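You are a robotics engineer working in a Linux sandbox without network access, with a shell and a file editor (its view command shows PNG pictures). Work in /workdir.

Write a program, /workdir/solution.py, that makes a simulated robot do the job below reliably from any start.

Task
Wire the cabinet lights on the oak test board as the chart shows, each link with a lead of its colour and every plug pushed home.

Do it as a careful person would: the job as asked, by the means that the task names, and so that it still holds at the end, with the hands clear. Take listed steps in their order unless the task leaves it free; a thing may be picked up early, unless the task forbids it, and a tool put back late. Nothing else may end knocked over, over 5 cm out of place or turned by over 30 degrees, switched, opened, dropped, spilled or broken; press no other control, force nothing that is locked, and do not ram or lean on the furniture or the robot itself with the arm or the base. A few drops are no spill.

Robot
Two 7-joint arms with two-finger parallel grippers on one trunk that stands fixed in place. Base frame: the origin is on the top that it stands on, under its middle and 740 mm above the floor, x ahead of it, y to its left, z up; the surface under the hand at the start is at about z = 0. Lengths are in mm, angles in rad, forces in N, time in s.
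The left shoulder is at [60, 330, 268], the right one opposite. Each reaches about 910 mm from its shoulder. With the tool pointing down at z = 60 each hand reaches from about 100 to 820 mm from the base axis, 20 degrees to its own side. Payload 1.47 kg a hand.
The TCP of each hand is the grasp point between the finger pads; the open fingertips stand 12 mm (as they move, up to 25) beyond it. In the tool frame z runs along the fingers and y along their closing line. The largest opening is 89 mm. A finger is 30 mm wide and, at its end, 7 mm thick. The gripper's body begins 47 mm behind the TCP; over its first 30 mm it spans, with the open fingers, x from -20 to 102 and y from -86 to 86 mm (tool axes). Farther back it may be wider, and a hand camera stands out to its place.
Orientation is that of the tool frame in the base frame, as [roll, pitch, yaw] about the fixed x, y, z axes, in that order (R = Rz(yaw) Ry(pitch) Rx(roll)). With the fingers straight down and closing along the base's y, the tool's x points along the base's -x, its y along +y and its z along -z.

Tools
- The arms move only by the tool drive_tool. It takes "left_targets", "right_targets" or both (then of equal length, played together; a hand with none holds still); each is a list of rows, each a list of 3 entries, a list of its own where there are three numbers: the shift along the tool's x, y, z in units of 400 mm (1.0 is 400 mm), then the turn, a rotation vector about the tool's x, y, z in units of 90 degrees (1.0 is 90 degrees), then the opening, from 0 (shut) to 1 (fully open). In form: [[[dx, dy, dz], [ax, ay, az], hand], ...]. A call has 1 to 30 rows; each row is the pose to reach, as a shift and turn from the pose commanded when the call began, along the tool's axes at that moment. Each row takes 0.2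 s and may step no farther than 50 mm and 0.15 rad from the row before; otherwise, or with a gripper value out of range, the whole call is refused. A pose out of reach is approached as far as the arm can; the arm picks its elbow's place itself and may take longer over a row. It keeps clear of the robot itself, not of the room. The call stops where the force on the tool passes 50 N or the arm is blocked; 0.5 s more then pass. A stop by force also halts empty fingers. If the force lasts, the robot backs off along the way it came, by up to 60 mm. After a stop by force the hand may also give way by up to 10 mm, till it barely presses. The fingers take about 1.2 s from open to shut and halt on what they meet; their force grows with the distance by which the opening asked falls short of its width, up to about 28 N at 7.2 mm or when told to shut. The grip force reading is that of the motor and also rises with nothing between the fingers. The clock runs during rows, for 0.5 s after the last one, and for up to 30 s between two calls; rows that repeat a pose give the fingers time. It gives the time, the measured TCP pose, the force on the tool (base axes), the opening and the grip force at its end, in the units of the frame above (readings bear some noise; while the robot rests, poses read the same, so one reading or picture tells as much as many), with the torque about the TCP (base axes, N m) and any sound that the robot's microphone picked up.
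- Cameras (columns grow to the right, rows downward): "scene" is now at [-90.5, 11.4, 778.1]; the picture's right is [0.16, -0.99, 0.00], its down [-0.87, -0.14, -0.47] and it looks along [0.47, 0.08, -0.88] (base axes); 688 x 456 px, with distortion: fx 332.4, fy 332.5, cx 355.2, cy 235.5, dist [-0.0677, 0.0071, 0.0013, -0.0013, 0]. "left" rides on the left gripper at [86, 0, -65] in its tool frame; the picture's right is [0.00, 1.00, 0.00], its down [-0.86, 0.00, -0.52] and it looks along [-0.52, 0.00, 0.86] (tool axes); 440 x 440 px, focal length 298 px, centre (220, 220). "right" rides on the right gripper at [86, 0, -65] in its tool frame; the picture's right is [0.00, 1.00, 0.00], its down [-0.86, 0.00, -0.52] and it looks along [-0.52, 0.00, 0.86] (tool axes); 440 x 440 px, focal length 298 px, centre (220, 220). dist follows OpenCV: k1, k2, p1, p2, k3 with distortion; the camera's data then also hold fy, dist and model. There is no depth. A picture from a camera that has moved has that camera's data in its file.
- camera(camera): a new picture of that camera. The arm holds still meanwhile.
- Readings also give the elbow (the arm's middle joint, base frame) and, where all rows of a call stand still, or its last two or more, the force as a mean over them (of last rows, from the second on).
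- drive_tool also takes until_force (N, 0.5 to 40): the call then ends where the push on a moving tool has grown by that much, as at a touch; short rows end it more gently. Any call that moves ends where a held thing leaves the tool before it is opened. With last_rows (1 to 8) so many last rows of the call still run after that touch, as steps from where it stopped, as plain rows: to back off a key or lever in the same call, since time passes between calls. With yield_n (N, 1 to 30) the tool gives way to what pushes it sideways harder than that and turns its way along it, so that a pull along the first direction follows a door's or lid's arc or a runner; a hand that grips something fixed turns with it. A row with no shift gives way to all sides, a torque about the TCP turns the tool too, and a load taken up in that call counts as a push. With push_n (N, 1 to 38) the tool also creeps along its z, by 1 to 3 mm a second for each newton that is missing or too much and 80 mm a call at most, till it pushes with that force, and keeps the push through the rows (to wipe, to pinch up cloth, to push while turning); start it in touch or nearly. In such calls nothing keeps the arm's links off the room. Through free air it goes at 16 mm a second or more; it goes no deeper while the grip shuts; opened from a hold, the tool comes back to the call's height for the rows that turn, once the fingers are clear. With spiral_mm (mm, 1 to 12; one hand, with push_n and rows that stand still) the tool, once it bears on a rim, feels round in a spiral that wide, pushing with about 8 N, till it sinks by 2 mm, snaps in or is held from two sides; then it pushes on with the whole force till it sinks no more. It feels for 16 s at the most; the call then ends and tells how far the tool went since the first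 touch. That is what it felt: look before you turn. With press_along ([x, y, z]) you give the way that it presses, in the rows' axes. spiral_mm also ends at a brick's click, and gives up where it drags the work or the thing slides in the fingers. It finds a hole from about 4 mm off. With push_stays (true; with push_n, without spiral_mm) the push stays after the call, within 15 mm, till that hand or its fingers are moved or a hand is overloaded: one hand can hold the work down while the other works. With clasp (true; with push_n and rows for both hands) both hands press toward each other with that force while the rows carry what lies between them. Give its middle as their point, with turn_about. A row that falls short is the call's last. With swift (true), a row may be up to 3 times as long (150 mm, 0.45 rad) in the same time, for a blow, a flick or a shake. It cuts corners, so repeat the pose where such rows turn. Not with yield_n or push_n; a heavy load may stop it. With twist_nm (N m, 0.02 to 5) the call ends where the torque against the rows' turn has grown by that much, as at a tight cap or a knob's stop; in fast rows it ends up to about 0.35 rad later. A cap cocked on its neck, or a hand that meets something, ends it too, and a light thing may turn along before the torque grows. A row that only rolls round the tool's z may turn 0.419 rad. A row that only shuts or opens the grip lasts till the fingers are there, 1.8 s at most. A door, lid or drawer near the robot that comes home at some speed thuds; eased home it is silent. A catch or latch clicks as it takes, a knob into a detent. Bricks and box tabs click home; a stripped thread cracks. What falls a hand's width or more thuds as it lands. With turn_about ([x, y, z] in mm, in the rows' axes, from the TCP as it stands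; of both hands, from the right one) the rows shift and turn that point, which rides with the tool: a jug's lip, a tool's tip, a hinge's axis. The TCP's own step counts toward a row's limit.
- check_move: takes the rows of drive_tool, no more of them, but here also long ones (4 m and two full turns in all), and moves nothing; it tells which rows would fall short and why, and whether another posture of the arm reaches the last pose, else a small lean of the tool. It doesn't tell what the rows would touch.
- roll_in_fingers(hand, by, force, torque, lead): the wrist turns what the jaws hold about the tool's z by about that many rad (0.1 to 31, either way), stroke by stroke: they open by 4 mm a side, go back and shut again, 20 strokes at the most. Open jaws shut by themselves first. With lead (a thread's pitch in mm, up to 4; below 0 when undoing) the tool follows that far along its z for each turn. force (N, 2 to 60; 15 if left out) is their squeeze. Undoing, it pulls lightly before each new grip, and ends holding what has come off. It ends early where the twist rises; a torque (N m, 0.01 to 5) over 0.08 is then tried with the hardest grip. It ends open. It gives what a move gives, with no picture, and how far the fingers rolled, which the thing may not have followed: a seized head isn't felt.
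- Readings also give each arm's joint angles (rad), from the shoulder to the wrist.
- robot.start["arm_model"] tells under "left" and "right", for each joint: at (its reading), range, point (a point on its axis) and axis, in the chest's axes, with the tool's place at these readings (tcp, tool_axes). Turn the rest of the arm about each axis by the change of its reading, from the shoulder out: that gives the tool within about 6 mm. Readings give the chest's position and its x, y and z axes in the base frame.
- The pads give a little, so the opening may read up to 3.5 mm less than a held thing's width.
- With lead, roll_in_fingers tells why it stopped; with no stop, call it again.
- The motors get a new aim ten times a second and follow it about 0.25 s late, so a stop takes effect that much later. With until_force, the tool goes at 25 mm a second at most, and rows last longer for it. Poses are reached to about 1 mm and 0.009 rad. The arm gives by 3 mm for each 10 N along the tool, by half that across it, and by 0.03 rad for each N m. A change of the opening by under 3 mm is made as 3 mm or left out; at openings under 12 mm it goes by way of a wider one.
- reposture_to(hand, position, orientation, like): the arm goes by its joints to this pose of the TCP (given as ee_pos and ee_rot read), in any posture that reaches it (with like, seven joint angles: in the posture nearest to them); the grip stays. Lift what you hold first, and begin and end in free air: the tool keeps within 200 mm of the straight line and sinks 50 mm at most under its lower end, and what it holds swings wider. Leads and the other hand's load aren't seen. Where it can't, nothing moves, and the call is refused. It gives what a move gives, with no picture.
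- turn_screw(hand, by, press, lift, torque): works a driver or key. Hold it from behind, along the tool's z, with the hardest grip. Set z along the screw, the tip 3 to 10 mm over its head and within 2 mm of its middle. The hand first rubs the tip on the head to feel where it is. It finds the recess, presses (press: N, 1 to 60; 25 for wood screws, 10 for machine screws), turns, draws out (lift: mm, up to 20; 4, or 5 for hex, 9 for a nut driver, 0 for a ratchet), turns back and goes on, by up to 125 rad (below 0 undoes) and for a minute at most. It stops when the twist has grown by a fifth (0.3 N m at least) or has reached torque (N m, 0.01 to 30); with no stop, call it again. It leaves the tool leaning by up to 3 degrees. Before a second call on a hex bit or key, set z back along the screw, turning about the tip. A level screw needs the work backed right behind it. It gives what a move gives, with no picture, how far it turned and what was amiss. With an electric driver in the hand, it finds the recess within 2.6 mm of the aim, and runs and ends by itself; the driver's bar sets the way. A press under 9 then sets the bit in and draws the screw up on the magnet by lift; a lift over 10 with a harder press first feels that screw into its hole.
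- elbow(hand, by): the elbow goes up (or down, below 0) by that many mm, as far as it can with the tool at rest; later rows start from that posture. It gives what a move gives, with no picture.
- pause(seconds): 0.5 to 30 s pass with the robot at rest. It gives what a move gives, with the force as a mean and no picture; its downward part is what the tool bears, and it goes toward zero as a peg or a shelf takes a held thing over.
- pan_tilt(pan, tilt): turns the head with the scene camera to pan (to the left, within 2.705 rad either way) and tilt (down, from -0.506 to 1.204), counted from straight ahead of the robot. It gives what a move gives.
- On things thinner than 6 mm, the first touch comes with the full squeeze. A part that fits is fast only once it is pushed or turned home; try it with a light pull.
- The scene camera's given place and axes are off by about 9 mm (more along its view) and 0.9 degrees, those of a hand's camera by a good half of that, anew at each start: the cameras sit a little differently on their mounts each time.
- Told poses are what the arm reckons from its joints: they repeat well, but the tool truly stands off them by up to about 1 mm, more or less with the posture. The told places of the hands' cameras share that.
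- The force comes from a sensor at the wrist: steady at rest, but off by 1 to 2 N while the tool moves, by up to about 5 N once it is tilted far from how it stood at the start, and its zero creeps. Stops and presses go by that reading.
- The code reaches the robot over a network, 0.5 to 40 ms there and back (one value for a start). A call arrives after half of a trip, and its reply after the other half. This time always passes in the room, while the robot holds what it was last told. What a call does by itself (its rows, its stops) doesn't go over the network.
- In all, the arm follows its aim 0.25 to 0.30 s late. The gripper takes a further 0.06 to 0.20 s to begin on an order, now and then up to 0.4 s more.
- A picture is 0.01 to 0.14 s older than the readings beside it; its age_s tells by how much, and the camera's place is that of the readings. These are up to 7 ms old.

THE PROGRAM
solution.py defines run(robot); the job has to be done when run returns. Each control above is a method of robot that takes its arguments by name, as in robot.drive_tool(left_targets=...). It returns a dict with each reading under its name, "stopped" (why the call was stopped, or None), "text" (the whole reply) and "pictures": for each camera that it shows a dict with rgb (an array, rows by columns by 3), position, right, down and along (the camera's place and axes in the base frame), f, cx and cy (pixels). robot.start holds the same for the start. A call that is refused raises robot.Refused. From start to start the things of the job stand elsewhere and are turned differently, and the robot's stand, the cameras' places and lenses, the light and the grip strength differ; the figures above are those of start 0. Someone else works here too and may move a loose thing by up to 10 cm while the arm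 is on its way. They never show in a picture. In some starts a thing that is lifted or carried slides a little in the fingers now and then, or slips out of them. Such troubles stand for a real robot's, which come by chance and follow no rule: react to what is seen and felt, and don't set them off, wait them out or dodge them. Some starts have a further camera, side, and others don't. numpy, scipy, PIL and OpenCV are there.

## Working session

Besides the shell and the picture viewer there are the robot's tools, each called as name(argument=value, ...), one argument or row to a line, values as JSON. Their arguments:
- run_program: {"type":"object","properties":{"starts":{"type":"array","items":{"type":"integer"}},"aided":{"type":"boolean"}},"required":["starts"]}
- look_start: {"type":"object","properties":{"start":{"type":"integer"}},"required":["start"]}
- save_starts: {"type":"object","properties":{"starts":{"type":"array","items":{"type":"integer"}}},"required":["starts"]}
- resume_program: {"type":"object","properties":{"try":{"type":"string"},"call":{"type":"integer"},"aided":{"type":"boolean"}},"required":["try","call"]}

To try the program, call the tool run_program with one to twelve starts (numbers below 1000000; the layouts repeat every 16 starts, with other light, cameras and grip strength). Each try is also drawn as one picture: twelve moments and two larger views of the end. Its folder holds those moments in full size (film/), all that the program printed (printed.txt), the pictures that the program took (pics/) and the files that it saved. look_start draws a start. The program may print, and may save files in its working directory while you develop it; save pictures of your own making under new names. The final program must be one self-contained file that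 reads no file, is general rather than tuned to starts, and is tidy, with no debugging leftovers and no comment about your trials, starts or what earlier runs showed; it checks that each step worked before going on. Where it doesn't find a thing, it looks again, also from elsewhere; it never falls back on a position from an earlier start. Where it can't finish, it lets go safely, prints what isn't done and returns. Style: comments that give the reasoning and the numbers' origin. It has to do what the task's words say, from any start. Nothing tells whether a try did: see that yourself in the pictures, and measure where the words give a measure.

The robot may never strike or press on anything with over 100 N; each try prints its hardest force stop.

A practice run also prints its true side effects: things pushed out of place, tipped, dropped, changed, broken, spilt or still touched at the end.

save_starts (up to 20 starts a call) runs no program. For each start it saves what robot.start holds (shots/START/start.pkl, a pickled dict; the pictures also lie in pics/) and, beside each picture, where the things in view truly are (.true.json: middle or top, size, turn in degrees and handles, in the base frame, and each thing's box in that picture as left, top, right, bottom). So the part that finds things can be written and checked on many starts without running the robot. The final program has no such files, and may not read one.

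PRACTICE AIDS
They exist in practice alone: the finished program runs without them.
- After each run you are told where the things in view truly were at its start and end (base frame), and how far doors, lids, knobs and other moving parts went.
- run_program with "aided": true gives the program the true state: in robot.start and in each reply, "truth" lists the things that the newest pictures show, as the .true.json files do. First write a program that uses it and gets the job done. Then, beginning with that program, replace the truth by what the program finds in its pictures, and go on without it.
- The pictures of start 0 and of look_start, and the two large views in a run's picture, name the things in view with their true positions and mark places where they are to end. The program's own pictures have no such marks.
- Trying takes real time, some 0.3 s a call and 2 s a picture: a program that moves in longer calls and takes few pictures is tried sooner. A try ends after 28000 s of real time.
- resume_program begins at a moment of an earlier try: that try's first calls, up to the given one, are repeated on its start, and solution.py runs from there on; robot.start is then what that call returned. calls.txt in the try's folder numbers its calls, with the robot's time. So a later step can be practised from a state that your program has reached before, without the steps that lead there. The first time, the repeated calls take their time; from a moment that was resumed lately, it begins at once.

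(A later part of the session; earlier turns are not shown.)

```bash
cd /workdir && cat src/p6_job.py
```

```text
# ---------------------------------------------------------------------------
# The job
# ---------------------------------------------------------------------------

HOVER_Z = 115.0       # the TCP's height for a close look: the fingers hide nothing near the plug
CARRY_Z = 80.0        # the fingertips clear the plugs that are in by 12 mm
SURVEY_Z, SURVEY_TILT = 340.0, 0.2        # a picture then spans 560 by 400 mm of the table
HANDS_APART = 320.0   # two grippers side by side take 172 mm, and one may be turned or draw a plug aside
OVER_CORD = 4.7       # fingertips this high pass over a cord and still reach below a plug's axis
PLUG_WIDTHS = 9.5, 14.0                   # what the opening reads on a 13 mm body: the pads give
CORD_WIDTHS = 1.0, 4.5                    # and on a 4 mm cord; on the sleeve it reads up to 8
BEHIND_BODY = -2 * BODY_HALF - FINGER_HALF - 4        # the TCP's u when the fingers take a seated plug's sleeve
TIPS_AT_SOCKET = SOCKET_Z + FINGER_REACH - BODY_RADIUS        # the TCP's z with the tips just below its axis
MOST_STEPS, MOST_UNTANGLING_MOVES, MOST_PULLS = 80, 12, 4         # twelve plugs, and room for setbacks
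# Joint angles with the elbow up. A hand sees the sockets only with its camera
# at the back, near an end of its last joint's range; it works with the camera
# in front, in the middle of that range.
CAMERA_BACK = (1.0, -0.5, -0.7, 2.2, -0.4, 1.5, -2.6)
CAMERA_FRONT = (0.3, -0.8, 0.0, 2.4, 0.0, 1.4, 0.3)


class Job:
    def __init__(self, robot):
        self.arms = Arms(robot)
        self.hands = self.arms.hands
        self.board, self.ends, self.views = None, [], []
        self.failed_grips = []
        self.untangled = {}       # for two leads: how their plugs lay when nothing was left to undo
        self.untangling_moves = []
        self.unpressed, self.doubted = list(SOCKET_V), set()

    @property
    def plugged(self):
        return [end.socket for end in self.ends if end.socket]

    # -- Looking ------------------------------------------------------------

    def look_from(self, places, axes):
        """A picture from each hand, the left one at the first place."""
        for hand in self.hands:
            hand.asked = Hand.WIDEST
        self.arms.travel({hand: [(np.array(place), axes)] * 2 for hand, place in zip(self.hands, places)})
        if min(hand.opening for hand in self.hands) < Hand.WIDEST - 3:
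            self.arms.set_fingers(self.hands, Hand.WIDEST)
        return [hand.look() for hand in self.hands]

    def calibrate(self):
        """Fit both cameras' mounts, with light wood behind the black fingers."""
        for x, y, tilt in ((320.0, 200.0, 0.5), (300.0, 280.0, 0.5), (270.0, 180.0, 0.3)):
            poses = {hand: (np.array([x, hand.side * y, 250.0]), tool_axes(np.pi, tilt)) for hand in self.hands}
            for hand in self.hands:
                if (np.abs(hand.joints - CAMERA_BACK)[[2, 6]] > (0.7, 1.5)).any():
                    hand.take_posture(*poses[hand], CAMERA_BACK)
            self.arms.travel({hand: [pose] for hand, pose in poses.items()})
            shots = {hand: [] for hand in self.hands}
            for opening in (27.0, 53.0, Hand.WIDEST):
                self.arms.set_fingers(self.hands, opening)
                for hand in self.hands:
                    shots[hand].append((hand.picture(), hand.opening))
            if min([hand.calibrate(shots[hand]) for hand in self.hands]) > 0.7:
                return

    def locate_board(self):
        """Find the board from high up, then let each hand sight its sockets from near."""
        views = []
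        for x, y, spread in ((383, 0, 230), (420, 0, 160), (330, 120, 170), (330, -120, 170)):
            views += self.look_from([(x, y + spread, 320.0), (x, y - spread, 320.0)], tool_axes(np.pi, 0.3))
            board = find_board(views)
            if board and self.sight_sockets(board):
                return
        raise Setback("the board wasn't found")

    def sight_sockets(self, board):
        """Look at the modules' fronts from left to right: the left elbow folds inward only at the last stop."""
        stops = [self.look_from([at_height(board.point(-45.0, v), 95.0) for v in pair],
                                tool_axes(board.yaw + np.pi, -0.3))
                 for pair in ((336.0, -40.0), (175.0, -173.0), (20.0, -350.0))]
        # The two arms reckon the same place up to 3 mm apart, so each keeps its own.
        self.board = fit_board(sum(stops, []), board, 18.0, 3.5)
        for hand, views in zip(self.hands, zip(*stops)):
            hand.board = self.board and fit_board(views, self.board, 4.0, 2.5)
        return all(hand.board for hand in self.hands)

    def straighten(self, hand, place, axes):
        """Take an arm to a pose by its joints, if its elbow or wrist has wandered off.

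        Straight moves would swing such an elbow far out, and a wall may be there.
        """
        if (np.abs(hand.joints - CAMERA_FRONT)[[2, 4, 6]] > (0.55, 0.8, 1.5)).any():
            if hand.place[2] < 170.0:         # on this way the tool may sink by 50 mm
                hand.travel((at_height(hand.place[:2], 170.0), hand.axes))
            hand.take_posture(place, axes, CAMERA_FRONT)

    def survey(self):
        """Look over the table, and from further places while a plug or socket isn't seen."""
        self.views, axes = [], tool_axes(0.0, SURVEY_TILT)
        for u, v, spread in ((-156, -10, 225), (-156, 130, 250), (-156, -100, 250), (-120, 0, 165)):
            places = [at_height(self.board.point(u, v + hand.side * spread), SURVEY_Z) for hand in self.hands]
            for hand, place in sorted(zip(self.hands, places), key=lambda p: p[0].side * p[0].place[1]):
                self.straighten(hand, place, axes)
            self.views += [paint(view, self.board) for view in self.look_from(places, axes)]
            all_seen = self.check_sockets()
            found = {colour: distinct([plug for view in self.views
                                       for plug in find_plugs(view, self.board, colour, self.plugged)])
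                     for colour in COLOURS}
            wanted = {colour: sum(c == colour and name not in self.plugged
                                  for name, c in SOCKET_COLOUR.items()) for colour in COLOURS}
            # Two cords side by side can score up to 0.7.
            if all_seen and all(sum(plug.score > 0.75 for plug in found[c]) >= wanted[c] for c in COLOURS):
                break
        for colour in COLOURS:
            ends, plugs = [end for end in self.ends if end.colour == colour], found[colour][:wanted[colour] + 1]
            if ends:
                follow(self.views, ends, plugs)
            elif len(plugs) >= wanted[colour]:
                self.ends += pair_up(self.views, plugs, wanted[colour])
            else:
                raise Setback(f"a {colour} plug wasn't found")

    def check_sockets(self):
        """Strike off plugs that have left their sockets. Gives whether all were in view."""
        filled = {end: socket_filled(self.views, self.board, end.socket) for end in self.ends if end.socket}
        for end, seen in filled.items():
            if seen is False:
                print(f"The plug has come out of {end.socket}.")
                end.socket = None
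        return None not in filled.values()

    def hand_for(self, *places):
        return self.hands[int(np.mean(places, 0)[1] < 0)]

    def go_over(self, hand, pose, places):
        """Take a hand to a pose, and the other out of its way to some places."""
        idle = self.hands[hand is self.hands[0]]
        aside = idle.place
        aside[1] = idle.side * max(idle.side * aside[1], HANDS_APART - min(hand.side * p[1] for p in places))
        self.arms.travel({hand: [pose] * 2, idle: [(aside, idle.axes)]})

    def hover(self, *places):
        """Bring the nearer hand over the first of the places where it is to work."""
        hand = self.hand_for(*places)
        hand.asked = BODY_OPENING
        u, v = self.board.uv(places[0])
        # 80 mm from the modules, the camera looks down their fronts.
        pose = at_height(self.board.point(min(u - 15.0, -80.0), v), HOVER_Z), tool_axes(self.board.yaw)
        self.go_over(hand, pose, places)
        return hand

    def look_round(self, xy):
        """Near pictures of a place from the right, the left, behind and before it."""
        hand, views = self.hand_for(xy), []
        for dx, dy, tilt in ((30, -90, 0.0), (30, 90, 0.0), (-50, 0, 0.0), (90, 0, -0.2)):
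            pose = at_height(xy + [dx, dy], 170.0), tool_axes(0.0, tilt)
            if not cramped(pose[0], 150.0) and hand.reaches(pose):
                self.go_over(hand, pose, [pose[0]])
                views.append(paint(hand.look(), self.board))
        return views

    def look_closely(self, hand, end):
        """Place an end's plug anew from near. Gives the picture."""
        view = paint(hand.look(), self.board)
        plug = fit_plug(view, end.colour, end.plug.xy, end.plug.yaw + np.linspace(-0.3, 0.3, 5))
        if plug.score < 0.5:
            raise Setback("the plug isn't where it was")
        shifts = np.array(list(itertools.product(np.arange(-7.0, 7.1, 0.5), repeat=2)))
        plug.xy += outline_shift(view, plug, end.cord, plug.xy, shifts)
        end.plug = plug
        return view

    # -- Taking hold --------------------------------------------------------

    def hindrance(self, views, end, grip, margin=1.0):
        if blocked(self.board, self.ends, grip) or lies_by_plug(self.ends, end, grip):
            return np.inf
        failures = sum(np.linalg.norm(grip.xy - xy) < 8 for xy in self.failed_grips)
        return clutter(views, self.board, self.ends, end, grip, margin) + 300 * failures + 15 * cramped(grip.xy)

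    def proper_grips(self, views, end):
        """The grips from which an end's plug can be pushed home, with what speaks against each."""
        grips = {}
        for along, askew in itertools.product((GRIP_AT, GRIP_AT - 3, GRIP_AT - 6), (0, 0.2, -0.2, 0.4, -0.4)):
            grip = body_grip(end.plug, along, askew)
            grips[grip] = (np.inf if grip.backwards
                           else self.hindrance(views, end, grip) + 15 * (GRIP_AT - along) + 300 * abs(askew))
        return grips

    def best_in_reach(self, hand, grips):
        """Of grips with their costs, the cheapest that a hand can make from where it hovers."""
        for grip in sorted(grips, key=grips.get)[:6]:
            if grips[grip] < np.inf and hand.reaches(*[(at_height(grip.xy, z), tool_axes(grip.hand_yaw))
                                                       for z in (CARRY_Z, FINGER_REACH)]):
                return grip
        return None

    def come_down(self, hand, end, grip):
        """Set the fingertips down lightly on both sides of a lead. Gives how high over the table they stand.

        A last picture, with the lead just under the fingertips, centres them on it.
        """
        axes = tool_axes(grip.hand_yaw)
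        hand.asked = grip.opening
        hand.travel((at_height(grip.xy, CARRY_Z + 10), axes), (at_height(grip.xy, FINGER_REACH + 21), axes), step=30.0)
        sideways = np.outer(np.arange(-9.0, 9.1, 0.5), heading(grip.yaw)[1])
        grip.xy = grip.xy + outline_shift(hand.look(), end.plug, end.cord, grip.xy, sideways)
        heights = np.r_[np.arange(18.0, 5.0, -3), np.arange(4.5, -4.1, -1.2)]
        hand.feel([(at_height(grip.xy, FINGER_REACH + z), axes) for z in heights], 3.0)
        return hand.place[2] - FINGER_REACH

    def take_plug(self, hand, end, grip):
        """Shut the fingers on a plug's body. Gives the TCP's height over its axis.

        With a cord under a fingertip or caught beside the plug, they take it
        by its upper part instead, just over the cord.
        """
        height = self.come_down(hand, end, grip)
        if height < 2.0:
            hand.set_fingers(0.0)
            if hand.opening < PLUG_WIDTHS[1]:
                return self.require_plug(hand)
            hand.set_fingers(grip.opening)
        if height < OVER_CORD + 1.0:
            hand.travel((at_height(hand.place[:2], FINGER_REACH + OVER_CORD), hand.axes))
            hand.set_fingers(0.0)
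            if hand.opening < PLUG_WIDTHS[1]:
                return self.require_plug(hand) - 1.0      # it may lie on the cord
        end.pinned = True
        raise Setback("something lies over the plug")

    def require_plug(self, hand):
        if hand.opening < PLUG_WIDTHS[0]:
            raise Setback("the fingers have no plug between them")
        return hand.place[2] - BODY_RADIUS

    def let_go(self, hand, opening=BODY_OPENING):
        hand.set_fingers(opening)
        hand.rise(HOVER_Z)

    # -- Making room --------------------------------------------------------

    def slack(self, end, grip, xy):
        """How much cord is to spare towards the other end, with this grip at a place."""
        rest = CORD_LENGTH + SLEEVE_END + grip.along
        return rest - np.linalg.norm(xy - end.other.plug.point(-SLEEVE_END)) - 2 * SOCKET_Z

    def free_spot(self, hand, end, grip):
        """A free patch of the table near the hand, for the plug in it."""
        yaw = self.board.yaw if not grip.backwards else grip.yaw - np.sign(grip.yaw) * np.pi / 2
        spots = [Plug(end.colour, self.board.point(u, self.board.uv(hand.place)[1] + dv), yaw)
                 for u in (-70.0, -90.0, -115.0, -140.0, -170.0, -200.0) for dv in np.arange(-90.0, 91, 15)]

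        def cost(spot):
            crowd = min(self.hindrance(self.views, end, body_grip(spot), 7.0), 2000)
            taut = max(-self.slack(end, grip, spot.point(grip.along)), 0)
            return crowd + 20 * taut + 0.7 * np.linalg.norm(spot.xy - hand.place[:2]) + 100 * cramped(spot.xy)

        return min(spots, key=cost)

    def lay_down(self, hand, end, grip, spot, z):
        """Carry the plug in the hand to a spot at the height z, and lay it there."""
        xy, axes = spot.point(grip.along), tool_axes(spot.yaw + np.pi * grip.backwards)
        end.plug = spot
        hand.draw((at_height(hand.place[:2], z), hand.axes), (at_height(xy, z), axes),
                  (at_height(xy, FINGER_REACH + 12), axes))
        hand.feel([(at_height(xy, FINGER_REACH + h), axes) for h in np.arange(10.0, -0.1, -2)], 3.0)
        self.let_go(hand, grip.opening)

    def best_pull(self, end, grip, longest):
        """The shift of a grip, back along its lead or somewhat aside, that frees the plug most."""
        def cost(length, turn, shift):
            xy = grip.xy + shift
            if self.slack(end, grip, xy) < 0 or blocked(self.board, self.ends, Grip(xy, grip.yaw, grip.opening, 0)):
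                return np.inf
            way = [body_grip(Plug(end.colour, end.plug.xy + share * shift, end.plug.yaw)) for share in (0.5, 1.0)]
            crowd = sum(min(self.hindrance(self.views, end, stop, 5.0), 600) for stop in way) / 2
            return crowd - 6 * length + 150 * abs(turn) + 50 * cramped(xy)

        pulls = [(length, turn, -length * heading(grip.yaw + turn)[0])
                 for length in np.linspace(15.0, longest, 6) for turn in np.arange(-1.5, 1.6, 0.5)]
        best = min(pulls, key=lambda pull: cost(*pull))
        return best[2] * (cost(*best) < np.inf)

    def pull_clear(self, hand, end, views):
        """Draw a plug out from where it can't be gripped, by its tail, its sleeve or its cord."""
        plug = end.plug
        end.pulls, end.pinned = end.pulls + 1, False
        grips = [body_grip(plug, along) for along in (-18.0, -23.0)] + cord_grips(plug, end.cord)
        grip = self.best_in_reach(hand, {grip: 3 * self.hindrance(views, end, grip) - 0.5 * grip.along
                                         for grip in grips})
        if grip is None:
            raise Setback("there is no room to take the lead anywhere")
        self.failed_grips.append(grip.xy)
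        near_plug = grip.along > -SLEEVE_END - FINGER_HALF - 5
        if self.come_down(hand, end, grip) > (OVER_CORD + 1.0 if near_plug else 2.0):
            raise Setback("the fingers came down on something")
        hand.set_fingers(0.0)
        if not CORD_WIDTHS[0] < hand.opening < (PLUG_WIDTHS if near_plug else CORD_WIDTHS)[1]:
            raise Setback("the fingers haven't the lead alone")
        rigid = hand.opening > CORD_WIDTHS[1]
        shift = self.best_pull(end, grip, 35.0 if rigid else 65.0 + 15 * min(end.setbacks, 3))
        start, axes = hand.place, hand.axes
        hand.draw((start + [0, 0, 5.0], axes), (start + np.r_[shift, 5.0], axes))
        plug.xy = plug.xy + shift
        if rigid:
            self.lay_down(hand, end, grip, self.free_spot(hand, end, grip), FINGER_REACH + 21)
        else:
            self.let_go(hand, grip.opening)

    def untangling_move(self, wiring):
        """An end and a spot for it, if two loose leads are hooked or on the wrong sides of each other."""
        loose = [end for end in leads_of(self.ends) if not end.socket and not end.other.socket]
        for a, b in itertools.combinations(loose, 2):
            plugs = np.array([end.plug.xy for end in (a, a.other, b, b.other)])
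            known = np.abs(plugs - self.untangled.get((a, b), np.inf)).max() < 20.0
            if known or not touching(a, b) or len(self.untangling_moves) >= MOST_UNTANGLING_MOVES:
                continue
            near = np.argsort(distance_to_course(a.cord, b.cord))[:12]
            views = self.look_round((a.cord[near].min(0) + a.cord[near].max(0)) / 2)
            move = len(views) > 1 and unweave(a, b, crossings(cord_profile(views, a), cord_profile(views, b)), wiring)
            if move:
                end, over = move
                moved, spot = swing(self.board, self.ends, end,
                                    [(other.leg(), -np.sign(gap(end.leg(), other.leg()))) for other in over])
                if self.untangling_moves.count((moved, move)) < 2:        # what twice didn't help won't a third time
                    self.untangling_moves.append((moved, move))
                    return moved, spot
            self.untangled[a, b] = plugs
        return None

    # -- Plugging in --------------------------------------------------------

    def move_plug(self, end, socket, spot):
        """Take an end's plug to its socket, or to a spot on the table if one is given."""
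        hand = self.hover(end.plug.xy, spot.xy if spot else self.board.socket(socket))
        views = [self.look_closely(hand, end)] + self.views
        grip = None if end.pinned else self.best_in_reach(hand, self.proper_grips(views, end))
        if grip is None:
            self.pull_clear(hand, end, views)
            return
        over_axis = self.take_plug(hand, end, grip)
        if spot:
            # Beside its plugged partner it goes low, not to snare cords; else high, to clear other plugs.
            end.parked = bool(end.other.socket)
            self.lay_down(hand, end, grip, spot, FINGER_REACH + 21 if end.parked else CARRY_Z)
            return
        self.carry(hand, end, socket, grip, over_axis)
        self.plug_in(hand, end, socket, grip)

    def carry(self, hand, end, socket, grip, over_axis):
        """Bring the pin 8 mm before its socket, by a low way in front of the plugs that are in."""
        board, v = hand.board, SOCKET_V[socket]
        axes = tool_axes(board.yaw)
        touch = grip.along - BODY_HALF - PIN_LENGTH[end.colour]
        u, v_here = board.uv(hand.place)
        try:
            hand.draw((at_height(hand.place[:2], CARRY_Z), hand.axes),
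                      (at_height(board.point(min(u, -70.0), v_here + np.clip(v - v_here, -20, 20)), CARRY_Z), hand.axes),
                      (at_height(board.point(-70.0, v), CARRY_Z), axes),
                      (at_height(board.point(touch - 8, v), SOCKET_Z + over_axis), axes))
        finally:
            end.plug = Plug(end.colour, hand.place[:2], board.yaw)
        self.require_plug(hand)

    def plug_in(self, hand, end, socket, grip):
        """Feel the pin to the module, find the hole and push till the plug snaps in."""
        board, snaps = hand.board, self.arms.snaps
        home = at_height(board.point(grip.along - BODY_HALF + 2, SOCKET_V[socket]), hand.place[2])
        hand.feel_to(home, tool_axes(board.yaw), 1.2, 3.0)
        touched = hand.place
        hand.find_hole()
        if self.arms.snaps == snaps and (hand.place - touched)[:2] @ board.into < 4.0:
            self.draw_back(hand, end, grip)
            raise Setback("the pin didn't find its hole")
        end.socket, end.snapped = socket, self.arms.snaps > snaps
        end.plug = Plug(end.colour, self.board.point(-BODY_HALF, SOCKET_V[socket]), self.board.yaw)
        if not end.snapped:                   # the smooth body has slid in the fingers
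            self.press(hand, end)
        self.let_go(hand)
        if not end.snapped:
            raise Setback("the plug didn't snap in")

    def straddle(self, hand, socket, u, z):
        """Feel the open fingers down on both sides of a plug that is in, till the TCP is at z."""
        hand.feel_to(at_height(hand.board.point(u, SOCKET_V[socket]), z), tool_axes(hand.board.yaw), 6.0, 4.0)
        if hand.place[2] > TIPS_AT_SOCKET + 2.0 or hand.board.uv(hand.place)[0] > u + 4.0:
            raise Setback(f"the fingers met something before {socket}")

    def press(self, hand, end):
        """Push a plug that stands in its socket by its sleeve: the fingers can't slide past the body.

        With the TCP on the plug's axis, the push doesn't tip the hand.
        """
        snaps = self.arms.snaps
        for u in (BEHIND_BODY, BEHIND_BODY - 6, BEHIND_BODY - 12):
            if hand.asked == 0.0:
                hand.set_fingers(CORD_OPENING + 2)
            self.straddle(hand, end.socket, u, SOCKET_Z + 3.0)
            hand.set_fingers(0.0)
            if hand.opening < PLUG_WIDTHS[0]:
                break
            # Its body is here, so it stands out; unless the board's place is off, so once is enough.
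            if end.socket not in self.doubted:
                self.doubted.add(end.socket)
                end.snapped = False
        if hand.opening < CORD_WIDTHS[0]:
            socket, end.socket = end.socket, None
            raise Setback(f"there is no plug in {socket}")
        hand.push_straight()
        end.snapped |= self.arms.snaps > snaps

    def draw_back(self, hand, end, grip):
        """Draw the plug in the hand straight out from a module, and lay it on the table."""
        hand.travel((hand.place - np.r_[25 * hand.board.into, 0], hand.axes), step=5.0)
        hand.draw((at_height(hand.board.point(-75.0, hand.board.uv(hand.place)[1]), CARRY_Z), hand.axes))
        self.lay_down(hand, end, grip, self.free_spot(hand, end, grip), CARRY_Z)

    # -- Checking -----------------------------------------------------------

    def over_socket(self, socket, u):
        """Bring the nearer hand over a plug that is in."""
        hand = self.hand_for(self.board.socket(socket))
        hand.asked = BODY_OPENING
        xy = hand.board.point(u, SOCKET_V[socket])
        self.go_over(hand, (at_height(xy, CARRY_Z), tool_axes(hand.board.yaw)), [xy])
        return hand

    def unplug(self, end):
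        grip = body_grip(end.plug)
        hand = self.over_socket(end.socket, grip.along - BODY_HALF)
        self.straddle(hand, end.socket, grip.along - BODY_HALF, TIPS_AT_SOCKET)
        hand.set_fingers(0.0)
        end.socket = None
        self.require_plug(hand)
        self.draw_back(hand, end, grip)

    def press_all(self):
        """A tug on its cord can slip a plug out of its catch without a sound, so each gets a last push."""
        while self.unpressed:
            pops, end = self.arms.pops, next(end for end in self.ends if end.socket == self.unpressed[0])
            hand = self.over_socket(end.socket, BEHIND_BODY)
            self.press(hand, end)
            self.let_go(hand)
            if self.arms.pops > pops:
                self.unpressed = list(SOCKET_V)
                raise Setback("a plug was heard to come out")
            self.unpressed.pop(0)

    def joined_as_thought(self):
        """Trace the cords between the sockets, and where in doubt again from near."""
        for colour in COLOURS:
            ends = [end for end in self.ends if end.colour == colour]
            if retrace(self.views, ends):
                near = self.look_round(np.vstack([end.cord for end in ends]).mean(0))
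                for a, b, cord in retrace(near + self.views, ends):
                    a.join(b, cord)
        wiring = best_wiring(self.board, self.ends)
        return all(end.socket == wiring[end] for end in self.ends)

    # -- The whole ----------------------------------------------------------

    def to_unplug(self, wiring):
        """A plugged end that has to come out again, if any."""
        for end in self.ends:
            if end.socket and (not end.snapped or end.socket != wiring[end]):
                print(f"The plug in {end.socket} is {'the wrong one' if end.snapped else 'not home'}.")
                return end
            cover = not end.socket and end.pulls >= MOST_PULLS and lies_over(self.ends, end)
            if cover:
                print(f"The cord from {cover.socket} lies over a plug that won't come free.")
                end.pulls, end.setbacks, cover.setbacks = 0, 0, cover.setbacks + 2      # the freed one goes first
                return cover
        return None

    def move_next(self, wiring):
        hindered = {end: min(min(self.proper_grips(self.views, end).values()) / 800 + end.pinned, 0.6)
                    for end in self.ends if not end.socket}
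        end, spot = self.untangling_move(wiring) or next_move(self.board, self.ends, wiring, hindered)
        try:
            self.move_plug(end, wiring[end], spot)
        except Setback as setback:
            end.setbacks += 1
            raise Setback(f"{wiring[end]}: {setback}")

    def step(self):
        """Look over the table and do the next thing. Gives whether all is done."""
        self.survey()
        if all(end.socket and end.snapped for end in self.ends) and self.joined_as_thought():
            done = not self.unpressed
            self.press_all()
            return done
        self.unpressed = list(SOCKET_V)
        wiring = best_wiring(self.board, self.ends)
        wrong = self.to_unplug(wiring)
        if wrong:
            self.unplug(wrong)
        else:
            self.move_next(wiring)
        for end in self.ends:                 # what lay over a plug may have gone with that move
            end.pinned = False
        return False

    def clear_hands(self):
        """Put down what a hand holds, in front of the board, and lift the hands above any cord."""
        for hand in self.hands:
            if hand.asked == 0.0 and hand.opening > CORD_WIDTHS[0]:
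                u, v = self.board.uv(hand.place)
                xy = self.board.point(min(u, -65.0), v)
                hand.feel(hand.course([(at_height(xy, z), hand.axes) for z in (hand.place[2], FINGER_REACH)], 5.0), 5.0)
            if hand.place[2] < HOVER_Z - 5:
                self.let_go(hand, max(BODY_OPENING, min(hand.opening + 6, Hand.WIDEST)))
                hand.rise(SOCKET_Z + CORD_LENGTH / 2)

    def work(self):
        for _ in range(MOST_STEPS):
            try:
                if self.hands[1].board is None:
                    self.calibrate()
                    self.locate_board()
                if self.step():
                    print("All links are plugged as the chart shows.")
                    return
            except Setback as setback:
                print(f"Setback: {setback}.")
                with contextlib.suppress(Setback):
                    self.clear_hands()
        empty = [socket for socket in SOCKET_V if socket not in self.plugged]
        print("Not done. " + ("Sockets still empty: " if empty else "Plugs not checked: ")
              + ", ".join(empty or self.unpressed or SOCKET_V) + ".")


def run(robot):
    Job(robot).work()
```

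```bash
cd /workdir && cat src/p5_arms.py src/dev.py
```

```text
# ---------------------------------------------------------------------------
# The arms
# ---------------------------------------------------------------------------

class Setback(Exception):
    """A step didn't come off; the table has to be looked at again."""


class Arms:
    """The robot, with its latest readings and the sounds heard."""

    def __init__(self, robot):
        self.robot, self.readings = robot, robot.start
        self.snaps = self.pops = 0
        self.hands = Hand(self, "left"), Hand(self, "right")

    def call(self, control, **arguments):
        """Use a control, and listen: a plug snaps as it goes home and pops as it comes out."""
        try:
            reply = getattr(self.robot, control)(**arguments)
        except self.robot.Refused as refusal:
            raise Setback(f"{control} was refused: {refusal}")
        for line in reply["text"].splitlines():
            if line.startswith("heard"):
                self.snaps += line.count("snap")
                self.pops += line.count("pop")
        return reply

    def drive(self, courses, **options):
        """Play each hand's list of poses together. Gives why it stopped, or None."""
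        count = max(len(poses) for poses in courses.values())
        for first in range(0, count, 30):
            rows = {hand.name + "_targets": hand.rows([poses[min(k, len(poses) - 1)]
                                                       for k in range(first, min(first + 30, count))])
                    for hand, poses in courses.items()}
            self.readings = self.call("drive_tool", **rows, **options)
            if self.readings["stopped"]:
                return self.readings["stopped"]
        return None

    def travel(self, routes, step=45.0, **options):
        """Take the hands through free air, each along its (place, axes) waypoints."""
        for _ in range(2):
            stopped = self.drive({hand: hand.course(route, step) for hand, route in routes.items()}, **options)
            routes = {hand: route[-1:] for hand, route in routes.items() if not hand.is_at(*route[-1])}
            if not routes:
                return
            if stopped:
                break
        raise Setback(f"a hand didn't arrive ({stopped or 'out of reach'})")

    def set_fingers(self, hands, opening):
        for hand in hands:
            hand.asked = opening
        self.drive({hand: [(hand.place, hand.axes)] for hand in hands})


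class Hand:
    """One arm with its gripper and its camera."""
    WIDEST = 89.0

    def __init__(self, arms, name):
        self.arms, self.name = arms, name
        self.side = 1 if name == "left" else -1
        self.asked = self.WIDEST  # the opening that the next rows ask for
        self.mount = None         # how its camera really sits
        self.board = None         # the board as this arm and camera reckon it

    def reading(self, name):
        return np.array(self.arms.readings[f"{self.name}_{name}"], float)

    @property
    def place(self):
        return self.reading("ee_pos")

    @property
    def axes(self):
        return Rotation.from_euler("xyz", self.reading("ee_rot")).as_matrix()

    @property
    def opening(self):
        return float(self.reading("opening"))

    @property
    def joints(self):
        return self.reading("joint angles")

    def is_at(self, place, axes):
        return (np.linalg.norm(self.place - place) < 3.0
                and Rotation.from_matrix(self.axes.T @ axes).magnitude() < 0.03)

    def course(self, route, step):
        """Poses at most a step and 0.13 rad apart, from here through the waypoints."""
        poses = [(self.place, self.axes)]
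        for place, axes in route:
            start, before = poses[-1]
            turn = Rotation.from_matrix(before.T @ axes).as_rotvec()
            count = int(max(np.linalg.norm(place - start) / step, np.linalg.norm(turn) / 0.13)) + 1
            poses += [(start + (place - start) * share, before @ Rotation.from_rotvec(turn * share).as_matrix())
                      for share in np.arange(1, count + 1) / count]
        return poses[1:]

    def rows(self, poses):
        here, axes = self.place, self.axes
        return [[(axes.T @ (place - here) / 400).tolist(),
                 (Rotation.from_matrix(axes.T @ turned).as_rotvec() / (np.pi / 2)).tolist(),
                 self.asked / self.WIDEST] for place, turned in poses]

    def travel(self, *route, step=45.0):
        self.arms.travel({self: list(route)}, step)

    def draw(self, *route):
        """Travel with a lead in the fingers. If it goes taut, go back till it is slack and give up."""
        way = [(self.place, self.axes), *self.course(route, 20.0)]
        try:
            self.arms.travel({self: list(route)}, 20.0, until_force=7.0)
        except Setback:
            reached = np.argmin([np.linalg.norm(place - self.place) for place, _ in way])
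            self.feel_to(*way[max(reached - 2, 0)], 20.0, 7.0)
            raise Setback("the lead couldn't be taken there")

    def rise(self, z):
        """Lift the open fingers. A taut cord can cling to one: they then go down again, the way it pulls."""
        low = self.place[2]
        for _ in range(4):
            if not self.feel_to(at_height(self.place[:2], z), self.axes, 20.0, 5.0):
                return
            pull = self.reading("force")[:2]
            aside = self.place[:2] + 20 * pull / max(np.linalg.norm(pull), 1.0)
            self.feel_to(at_height(aside, low), self.axes, 20.0, 4.0)
        raise Setback("a cord hangs on the fingers")

    def reaches(self, *route):
        """Whether the arm can follow these waypoints from here."""
        return "short" not in self.arms.call("check_move", **{self.name + "_targets": self.rows(route)})["text"]

    def take_posture(self, place, axes, joints):
        """Go to a pose by the joints, in the posture nearest to some angles."""
        self.arms.readings = self.arms.call(
            "reposture_to", hand=self.name, position=list(map(float, place)),
            orientation=Rotation.from_matrix(axes).as_euler("xyz").tolist(), like=list(joints))

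    def set_fingers(self, opening):
        self.arms.set_fingers([self], opening)

    def feel(self, poses, force):
        """Go through poses till something is touched. Gives whether it was."""
        return self.arms.drive({self: poses}, until_force=force) is not None

    def feel_to(self, place, axes, step, force):
        """After a push the arm's aim is some mm off its place, so getting there may take two goes."""
        return any(self.feel(self.course([(place, axes)], step), force)
                   for go in range(2) if go == 0 or not self.is_at(place, axes))

    def find_hole(self):
        """Feel round with the pin, which points to the camera's side, and push it in."""
        self.arms.drive({self: [(self.place, self.axes)] * 10}, push_n=25.0, press_along=[1, 0, 0], spiral_mm=5.0)

    def push_straight(self):
        """Push to the camera's side, giving way to all other sides.

        A stiff arm bends aside as it pushes, and that jams a pin in its socket.
        A plug's catch takes about 12 N.
        """
        self.arms.drive({self: [(self.place, self.axes)] * 15}, push_n=18.0, press_along=[1, 0, 0], yield_n=1.0)

    def picture(self):
        picture = self.arms.call("camera", camera=self.name)["pictures"][self.name]
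        axes = np.stack([picture["right"], picture["down"], picture["along"]], 1)
        return View(picture["rgb"], np.array(picture["position"], float), axes,
                    (picture["f"], picture["cx"], picture["cy"]))

    def calibrate(self, shots):
        """Fit the camera's mount to (picture, opening) pairs, the last taken here."""
        told = shots[-1][0]
        error, agreeing = fit_mount([(view.rgb, opening) for view, opening in shots], told.lens)
        place, axes = mount_pose(error)
        self.mount = error, told.axes.T @ (self.place + self.axes @ place - told.place), MOUNT_AXES.T @ axes
        return agreeing

    def look(self):
        """A picture with the camera's true pose, and the fingers masked."""
        view = self.picture()
        error, shift, turn = self.mount
        view.place, view.axes = view.place + view.axes @ shift, view.axes @ turn
        view.free = finger_mask(self.opening, error, view.lens, view.free.shape)
        return view


# ======================= development harness (not in the final) =======================
import pickle, time, builtins, traceback
_LOG = open('dev.txt', 'w')
_V = []
_S = {'truth': None, 'job': None, 't0': time.time()}
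def dlog(*a):
    j = _S['job']
    _LOG.write('[%5.0f] ' % (j.arms.readings['t'] if j else 0) + ' '.join(str(x) for x in a) + '\n'); _LOG.flush()
def _r(x, n=1): return np.round(np.asarray(x, float), n).tolist()
class _Spy:
    def __init__(s, robot): s._r = robot; s.n = 0
    def __getattr__(s, k): return getattr(s._r, k)
    def camera(s, **kw):
        r = s._r.camera(**kw); s.n += 1; _S['truth'] = r.get('truth'); return r
    def reposture_to(s, **kw):
        r = s._r.reposture_to(**kw); s.n += 1
        dlog('REPOSTURE', kw['hand'], _r(r[kw['hand'] + '_joint angles']), r['stopped'])
        return r
    def check_move(s, **kw):
        r = s._r.check_move(**kw); s.n += 1
        if 'every row' not in r['text']: dlog('  check', r['text'][:300])
        return r
    def drive_tool(s, **kw):
        r = s._r.drive_tool(**kw); s.n += 1
        hs = [h for h in ('left', 'right') if h + '_targets' in kw]
        extra = [l[:200] for l in r['text'].split('\n') if l and not l.startswith(('left', 'right', 'chest', 'head', 't:', 'stopped'))]
        opts = {k: v for k, v in kw.items() if 'targets' not in k}
        dlog('  #%d' % s.n, len(kw[hs[0] + '_targets']), opts or '', *['%s %s F%s op%.1f' % (h[0], _r(r[h + '_ee_pos']), _r(r[h + '_force']), r[h + '_opening']) for h in hs], 'el', [int(r[h + '_elbow'][1]) for h in hs], (r['stopped'] or '').split('; the commanded')[0].replace('the force on the tool changed by as much as was asked', 'touch'), extra or '')
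        return r
def _wrap(cls, name, before=None, after=None):
    f = getattr(cls, name) if cls else globals()[name]
    def g(*a, **k):
        if before: before(*a, **k)
        r = f(*a, **k)
        if after: after(r, *a, **k)
        return r
    if cls: setattr(cls, name, g)
    else: globals()[name] = g
def _keep(view, hand):
    _V.append(dict(rgb=view.rgb.astype(np.uint8), place=view.place, axes=view.axes, lens=view.lens, free=view.free > 0, truth=_S['truth'],
                   hand=hand.name, tcp=hand.place, R=hand.axes, opening=hand.opening, t=hand.arms.readings['t'], call=hand.arms.robot.n))
    dlog('  view', len(_V) - 1, hand.name, _r(hand.joints))
_wrap(Hand, 'look', after=_keep)
_STATES = []
def _nm(j, e): return '%s%d' % (e.colour[0], j.ends.index(e))
def _survey(r, j):
    _STATES.append(dict(t=j.arms.readings['t'], views=list(range(len(_V) - len(j.views), len(_V))), board=(j.board.origin, j.board.yaw),
                        ends=[dict(colour=e.colour, xy=e.plug.xy.copy(), yaw=e.plug.yaw, score=e.plug.score, socket=e.socket, other=j.ends.index(e.other), cord=e.cord) for e in j.ends]))
    dlog('SURVEY', len(_STATES) - 1, ' '.join('%s(%d,%d,%d|%.2f)' % (_nm(j, e), *e.plug.xy, np.degrees(e.plug.yaw), e.plug.score) for e in j.ends if not e.socket))
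_wrap(Job, 'survey', after=_survey)
_wrap(None, 'crossings', after=lambda r, a, b: dlog('CROSSINGS', _r(a[0], 0), _r(b[0], 0), len(a), len(b), [(int(i), int(j), bool(t)) for i, j, t in r]))
_wrap(None, 'unweave', after=lambda r, *a: dlog('UNWEAVE', r and (_nm(_S['job'], r[0]), [_nm(_S['job'], o) for o in r[1]])))
_wrap(Job, 'move_plug', before=lambda j, e, s, p: dlog('MOVE', _nm(j, e), '->', 'PARK' if p else s, 'call', j.arms.robot.n))
_wrap(Job, 'look_closely', after=lambda r, j, h, e, *a: dlog('CLOSE', _r(e.plug.xy), _r(np.degrees(e.plug.yaw)), '%.2f' % e.plug.score, 'hindrance', min(999, j.hindrance([r] + j.views, e, body_grip(e.plug)))))
_wrap(None, 'outline_shift', after=lambda r, *a: dlog('  shift', _r(r)))
_wrap(Job, 'unplug', before=lambda j, e: dlog('UNPLUG', e.socket))
_wrap(Job, 'come_down', after=lambda r, j, h, e, g: dlog('DOWN', h.name, _r(g.xy), _r(np.degrees(g.yaw)), 'along', g.along, 'open %.0f' % g.opening, 'height %.1f' % r))
_wrap(Job, 'take_plug', after=lambda r, j, h, *a: dlog('TOOK over %.1f opening %.1f' % (r, h.opening)))
_wrap(Job, 'lay_down', after=lambda r, j, h, e, *a: dlog('LAID', _r(e.plug.xy)))
_wrap(Hand, 'reaches', after=lambda r, h, *a: r or dlog('UNREACHABLE', h.name, _r(a[-1][0]), _r(np.degrees(np.arctan2(-a[-1][1][1, 0], -a[-1][1][0, 0])))))
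_wrap(Job, 'pull_clear', before=lambda j, *a, **k: dlog('PULL CLEAR'))
_wrap(Job, 'sight_sockets', after=lambda r, j, b: dlog('BOARD', r, _r(b.origin), [(_r(h.board.origin), _r(np.degrees(h.board.yaw), 2)) for h in j.hands if h.board]))
_wrap(Job, 'plug_in', after=lambda r, j, h, e, s, g: dlog('PLUGGED', s, h.name))
_wrap(Job, 'press', before=lambda j, h, s: _S.update(sn=j.arms.snaps), after=lambda r, j, h, s: dlog('PRESSED', s.socket, h.name, 'u %.1f opening %.1f' % (h.board.uv(h.place)[0], h.opening), 'SNAP' * (j.arms.snaps - _S['sn'])))
_wrap(Job, 'best_pull', after=lambda r, *a: dlog('PULL', _r(r)))
_wrap(Hand, 'calibrate', after=lambda r, h, s: dlog('CAL', h.name, _r(r, 2), _r(h.mount[0], 3)))
def _held(tag):
    def f(*a, **k):
        j = _S['job']; h = [x for x in a if isinstance(x, Hand)][0]
        if h.opening < 8: return
        h.look()
        for t in _S['truth'] or []:
            if 'plug' in t['name'] and np.linalg.norm(t['centre'] - h.place) < 34:
                d = h.axes.T @ (t['centre'] - h.place)
                dlog('HELD', tag, t['name'], 'fwd %.1f side %.1f down %.1f' % (-d[0], d[1], d[2]), 'yaw', t['yaw'] + 90, 'tilt', t['tilt'])
    return f
if DEV_HELD:
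    _wrap(Job, 'carry', before=_held('grasp'), after=_held('carried'))
def print(*a, **k):
    dlog('PRINT', *a); _S['prints'] = _S.get('prints', 0) + 1
    if _S['prints'] < 5 or 'Setback' not in a[0]: builtins.print(*a, **k)
_init = Job.__init__
def _init2(j, robot): _init(j, robot); _S['job'] = j
Job.__init__ = _init2
_run = run
def run(robot):
    try: _run(_Spy(robot))
    except Exception: dlog(traceback.format_exc()); builtins.print(traceback.format_exc()[-600:])
    j = _S['job']
    builtins.print('plugged', len(j.plugged), 'surveys', len(_STATES), 't %.0f real %.0f' % (j.arms.readings['t'], time.time() - _S['t0']))
    pickle.dump(dict(views=_V, states=_STATES), open('dev.pkl', 'wb'))
```

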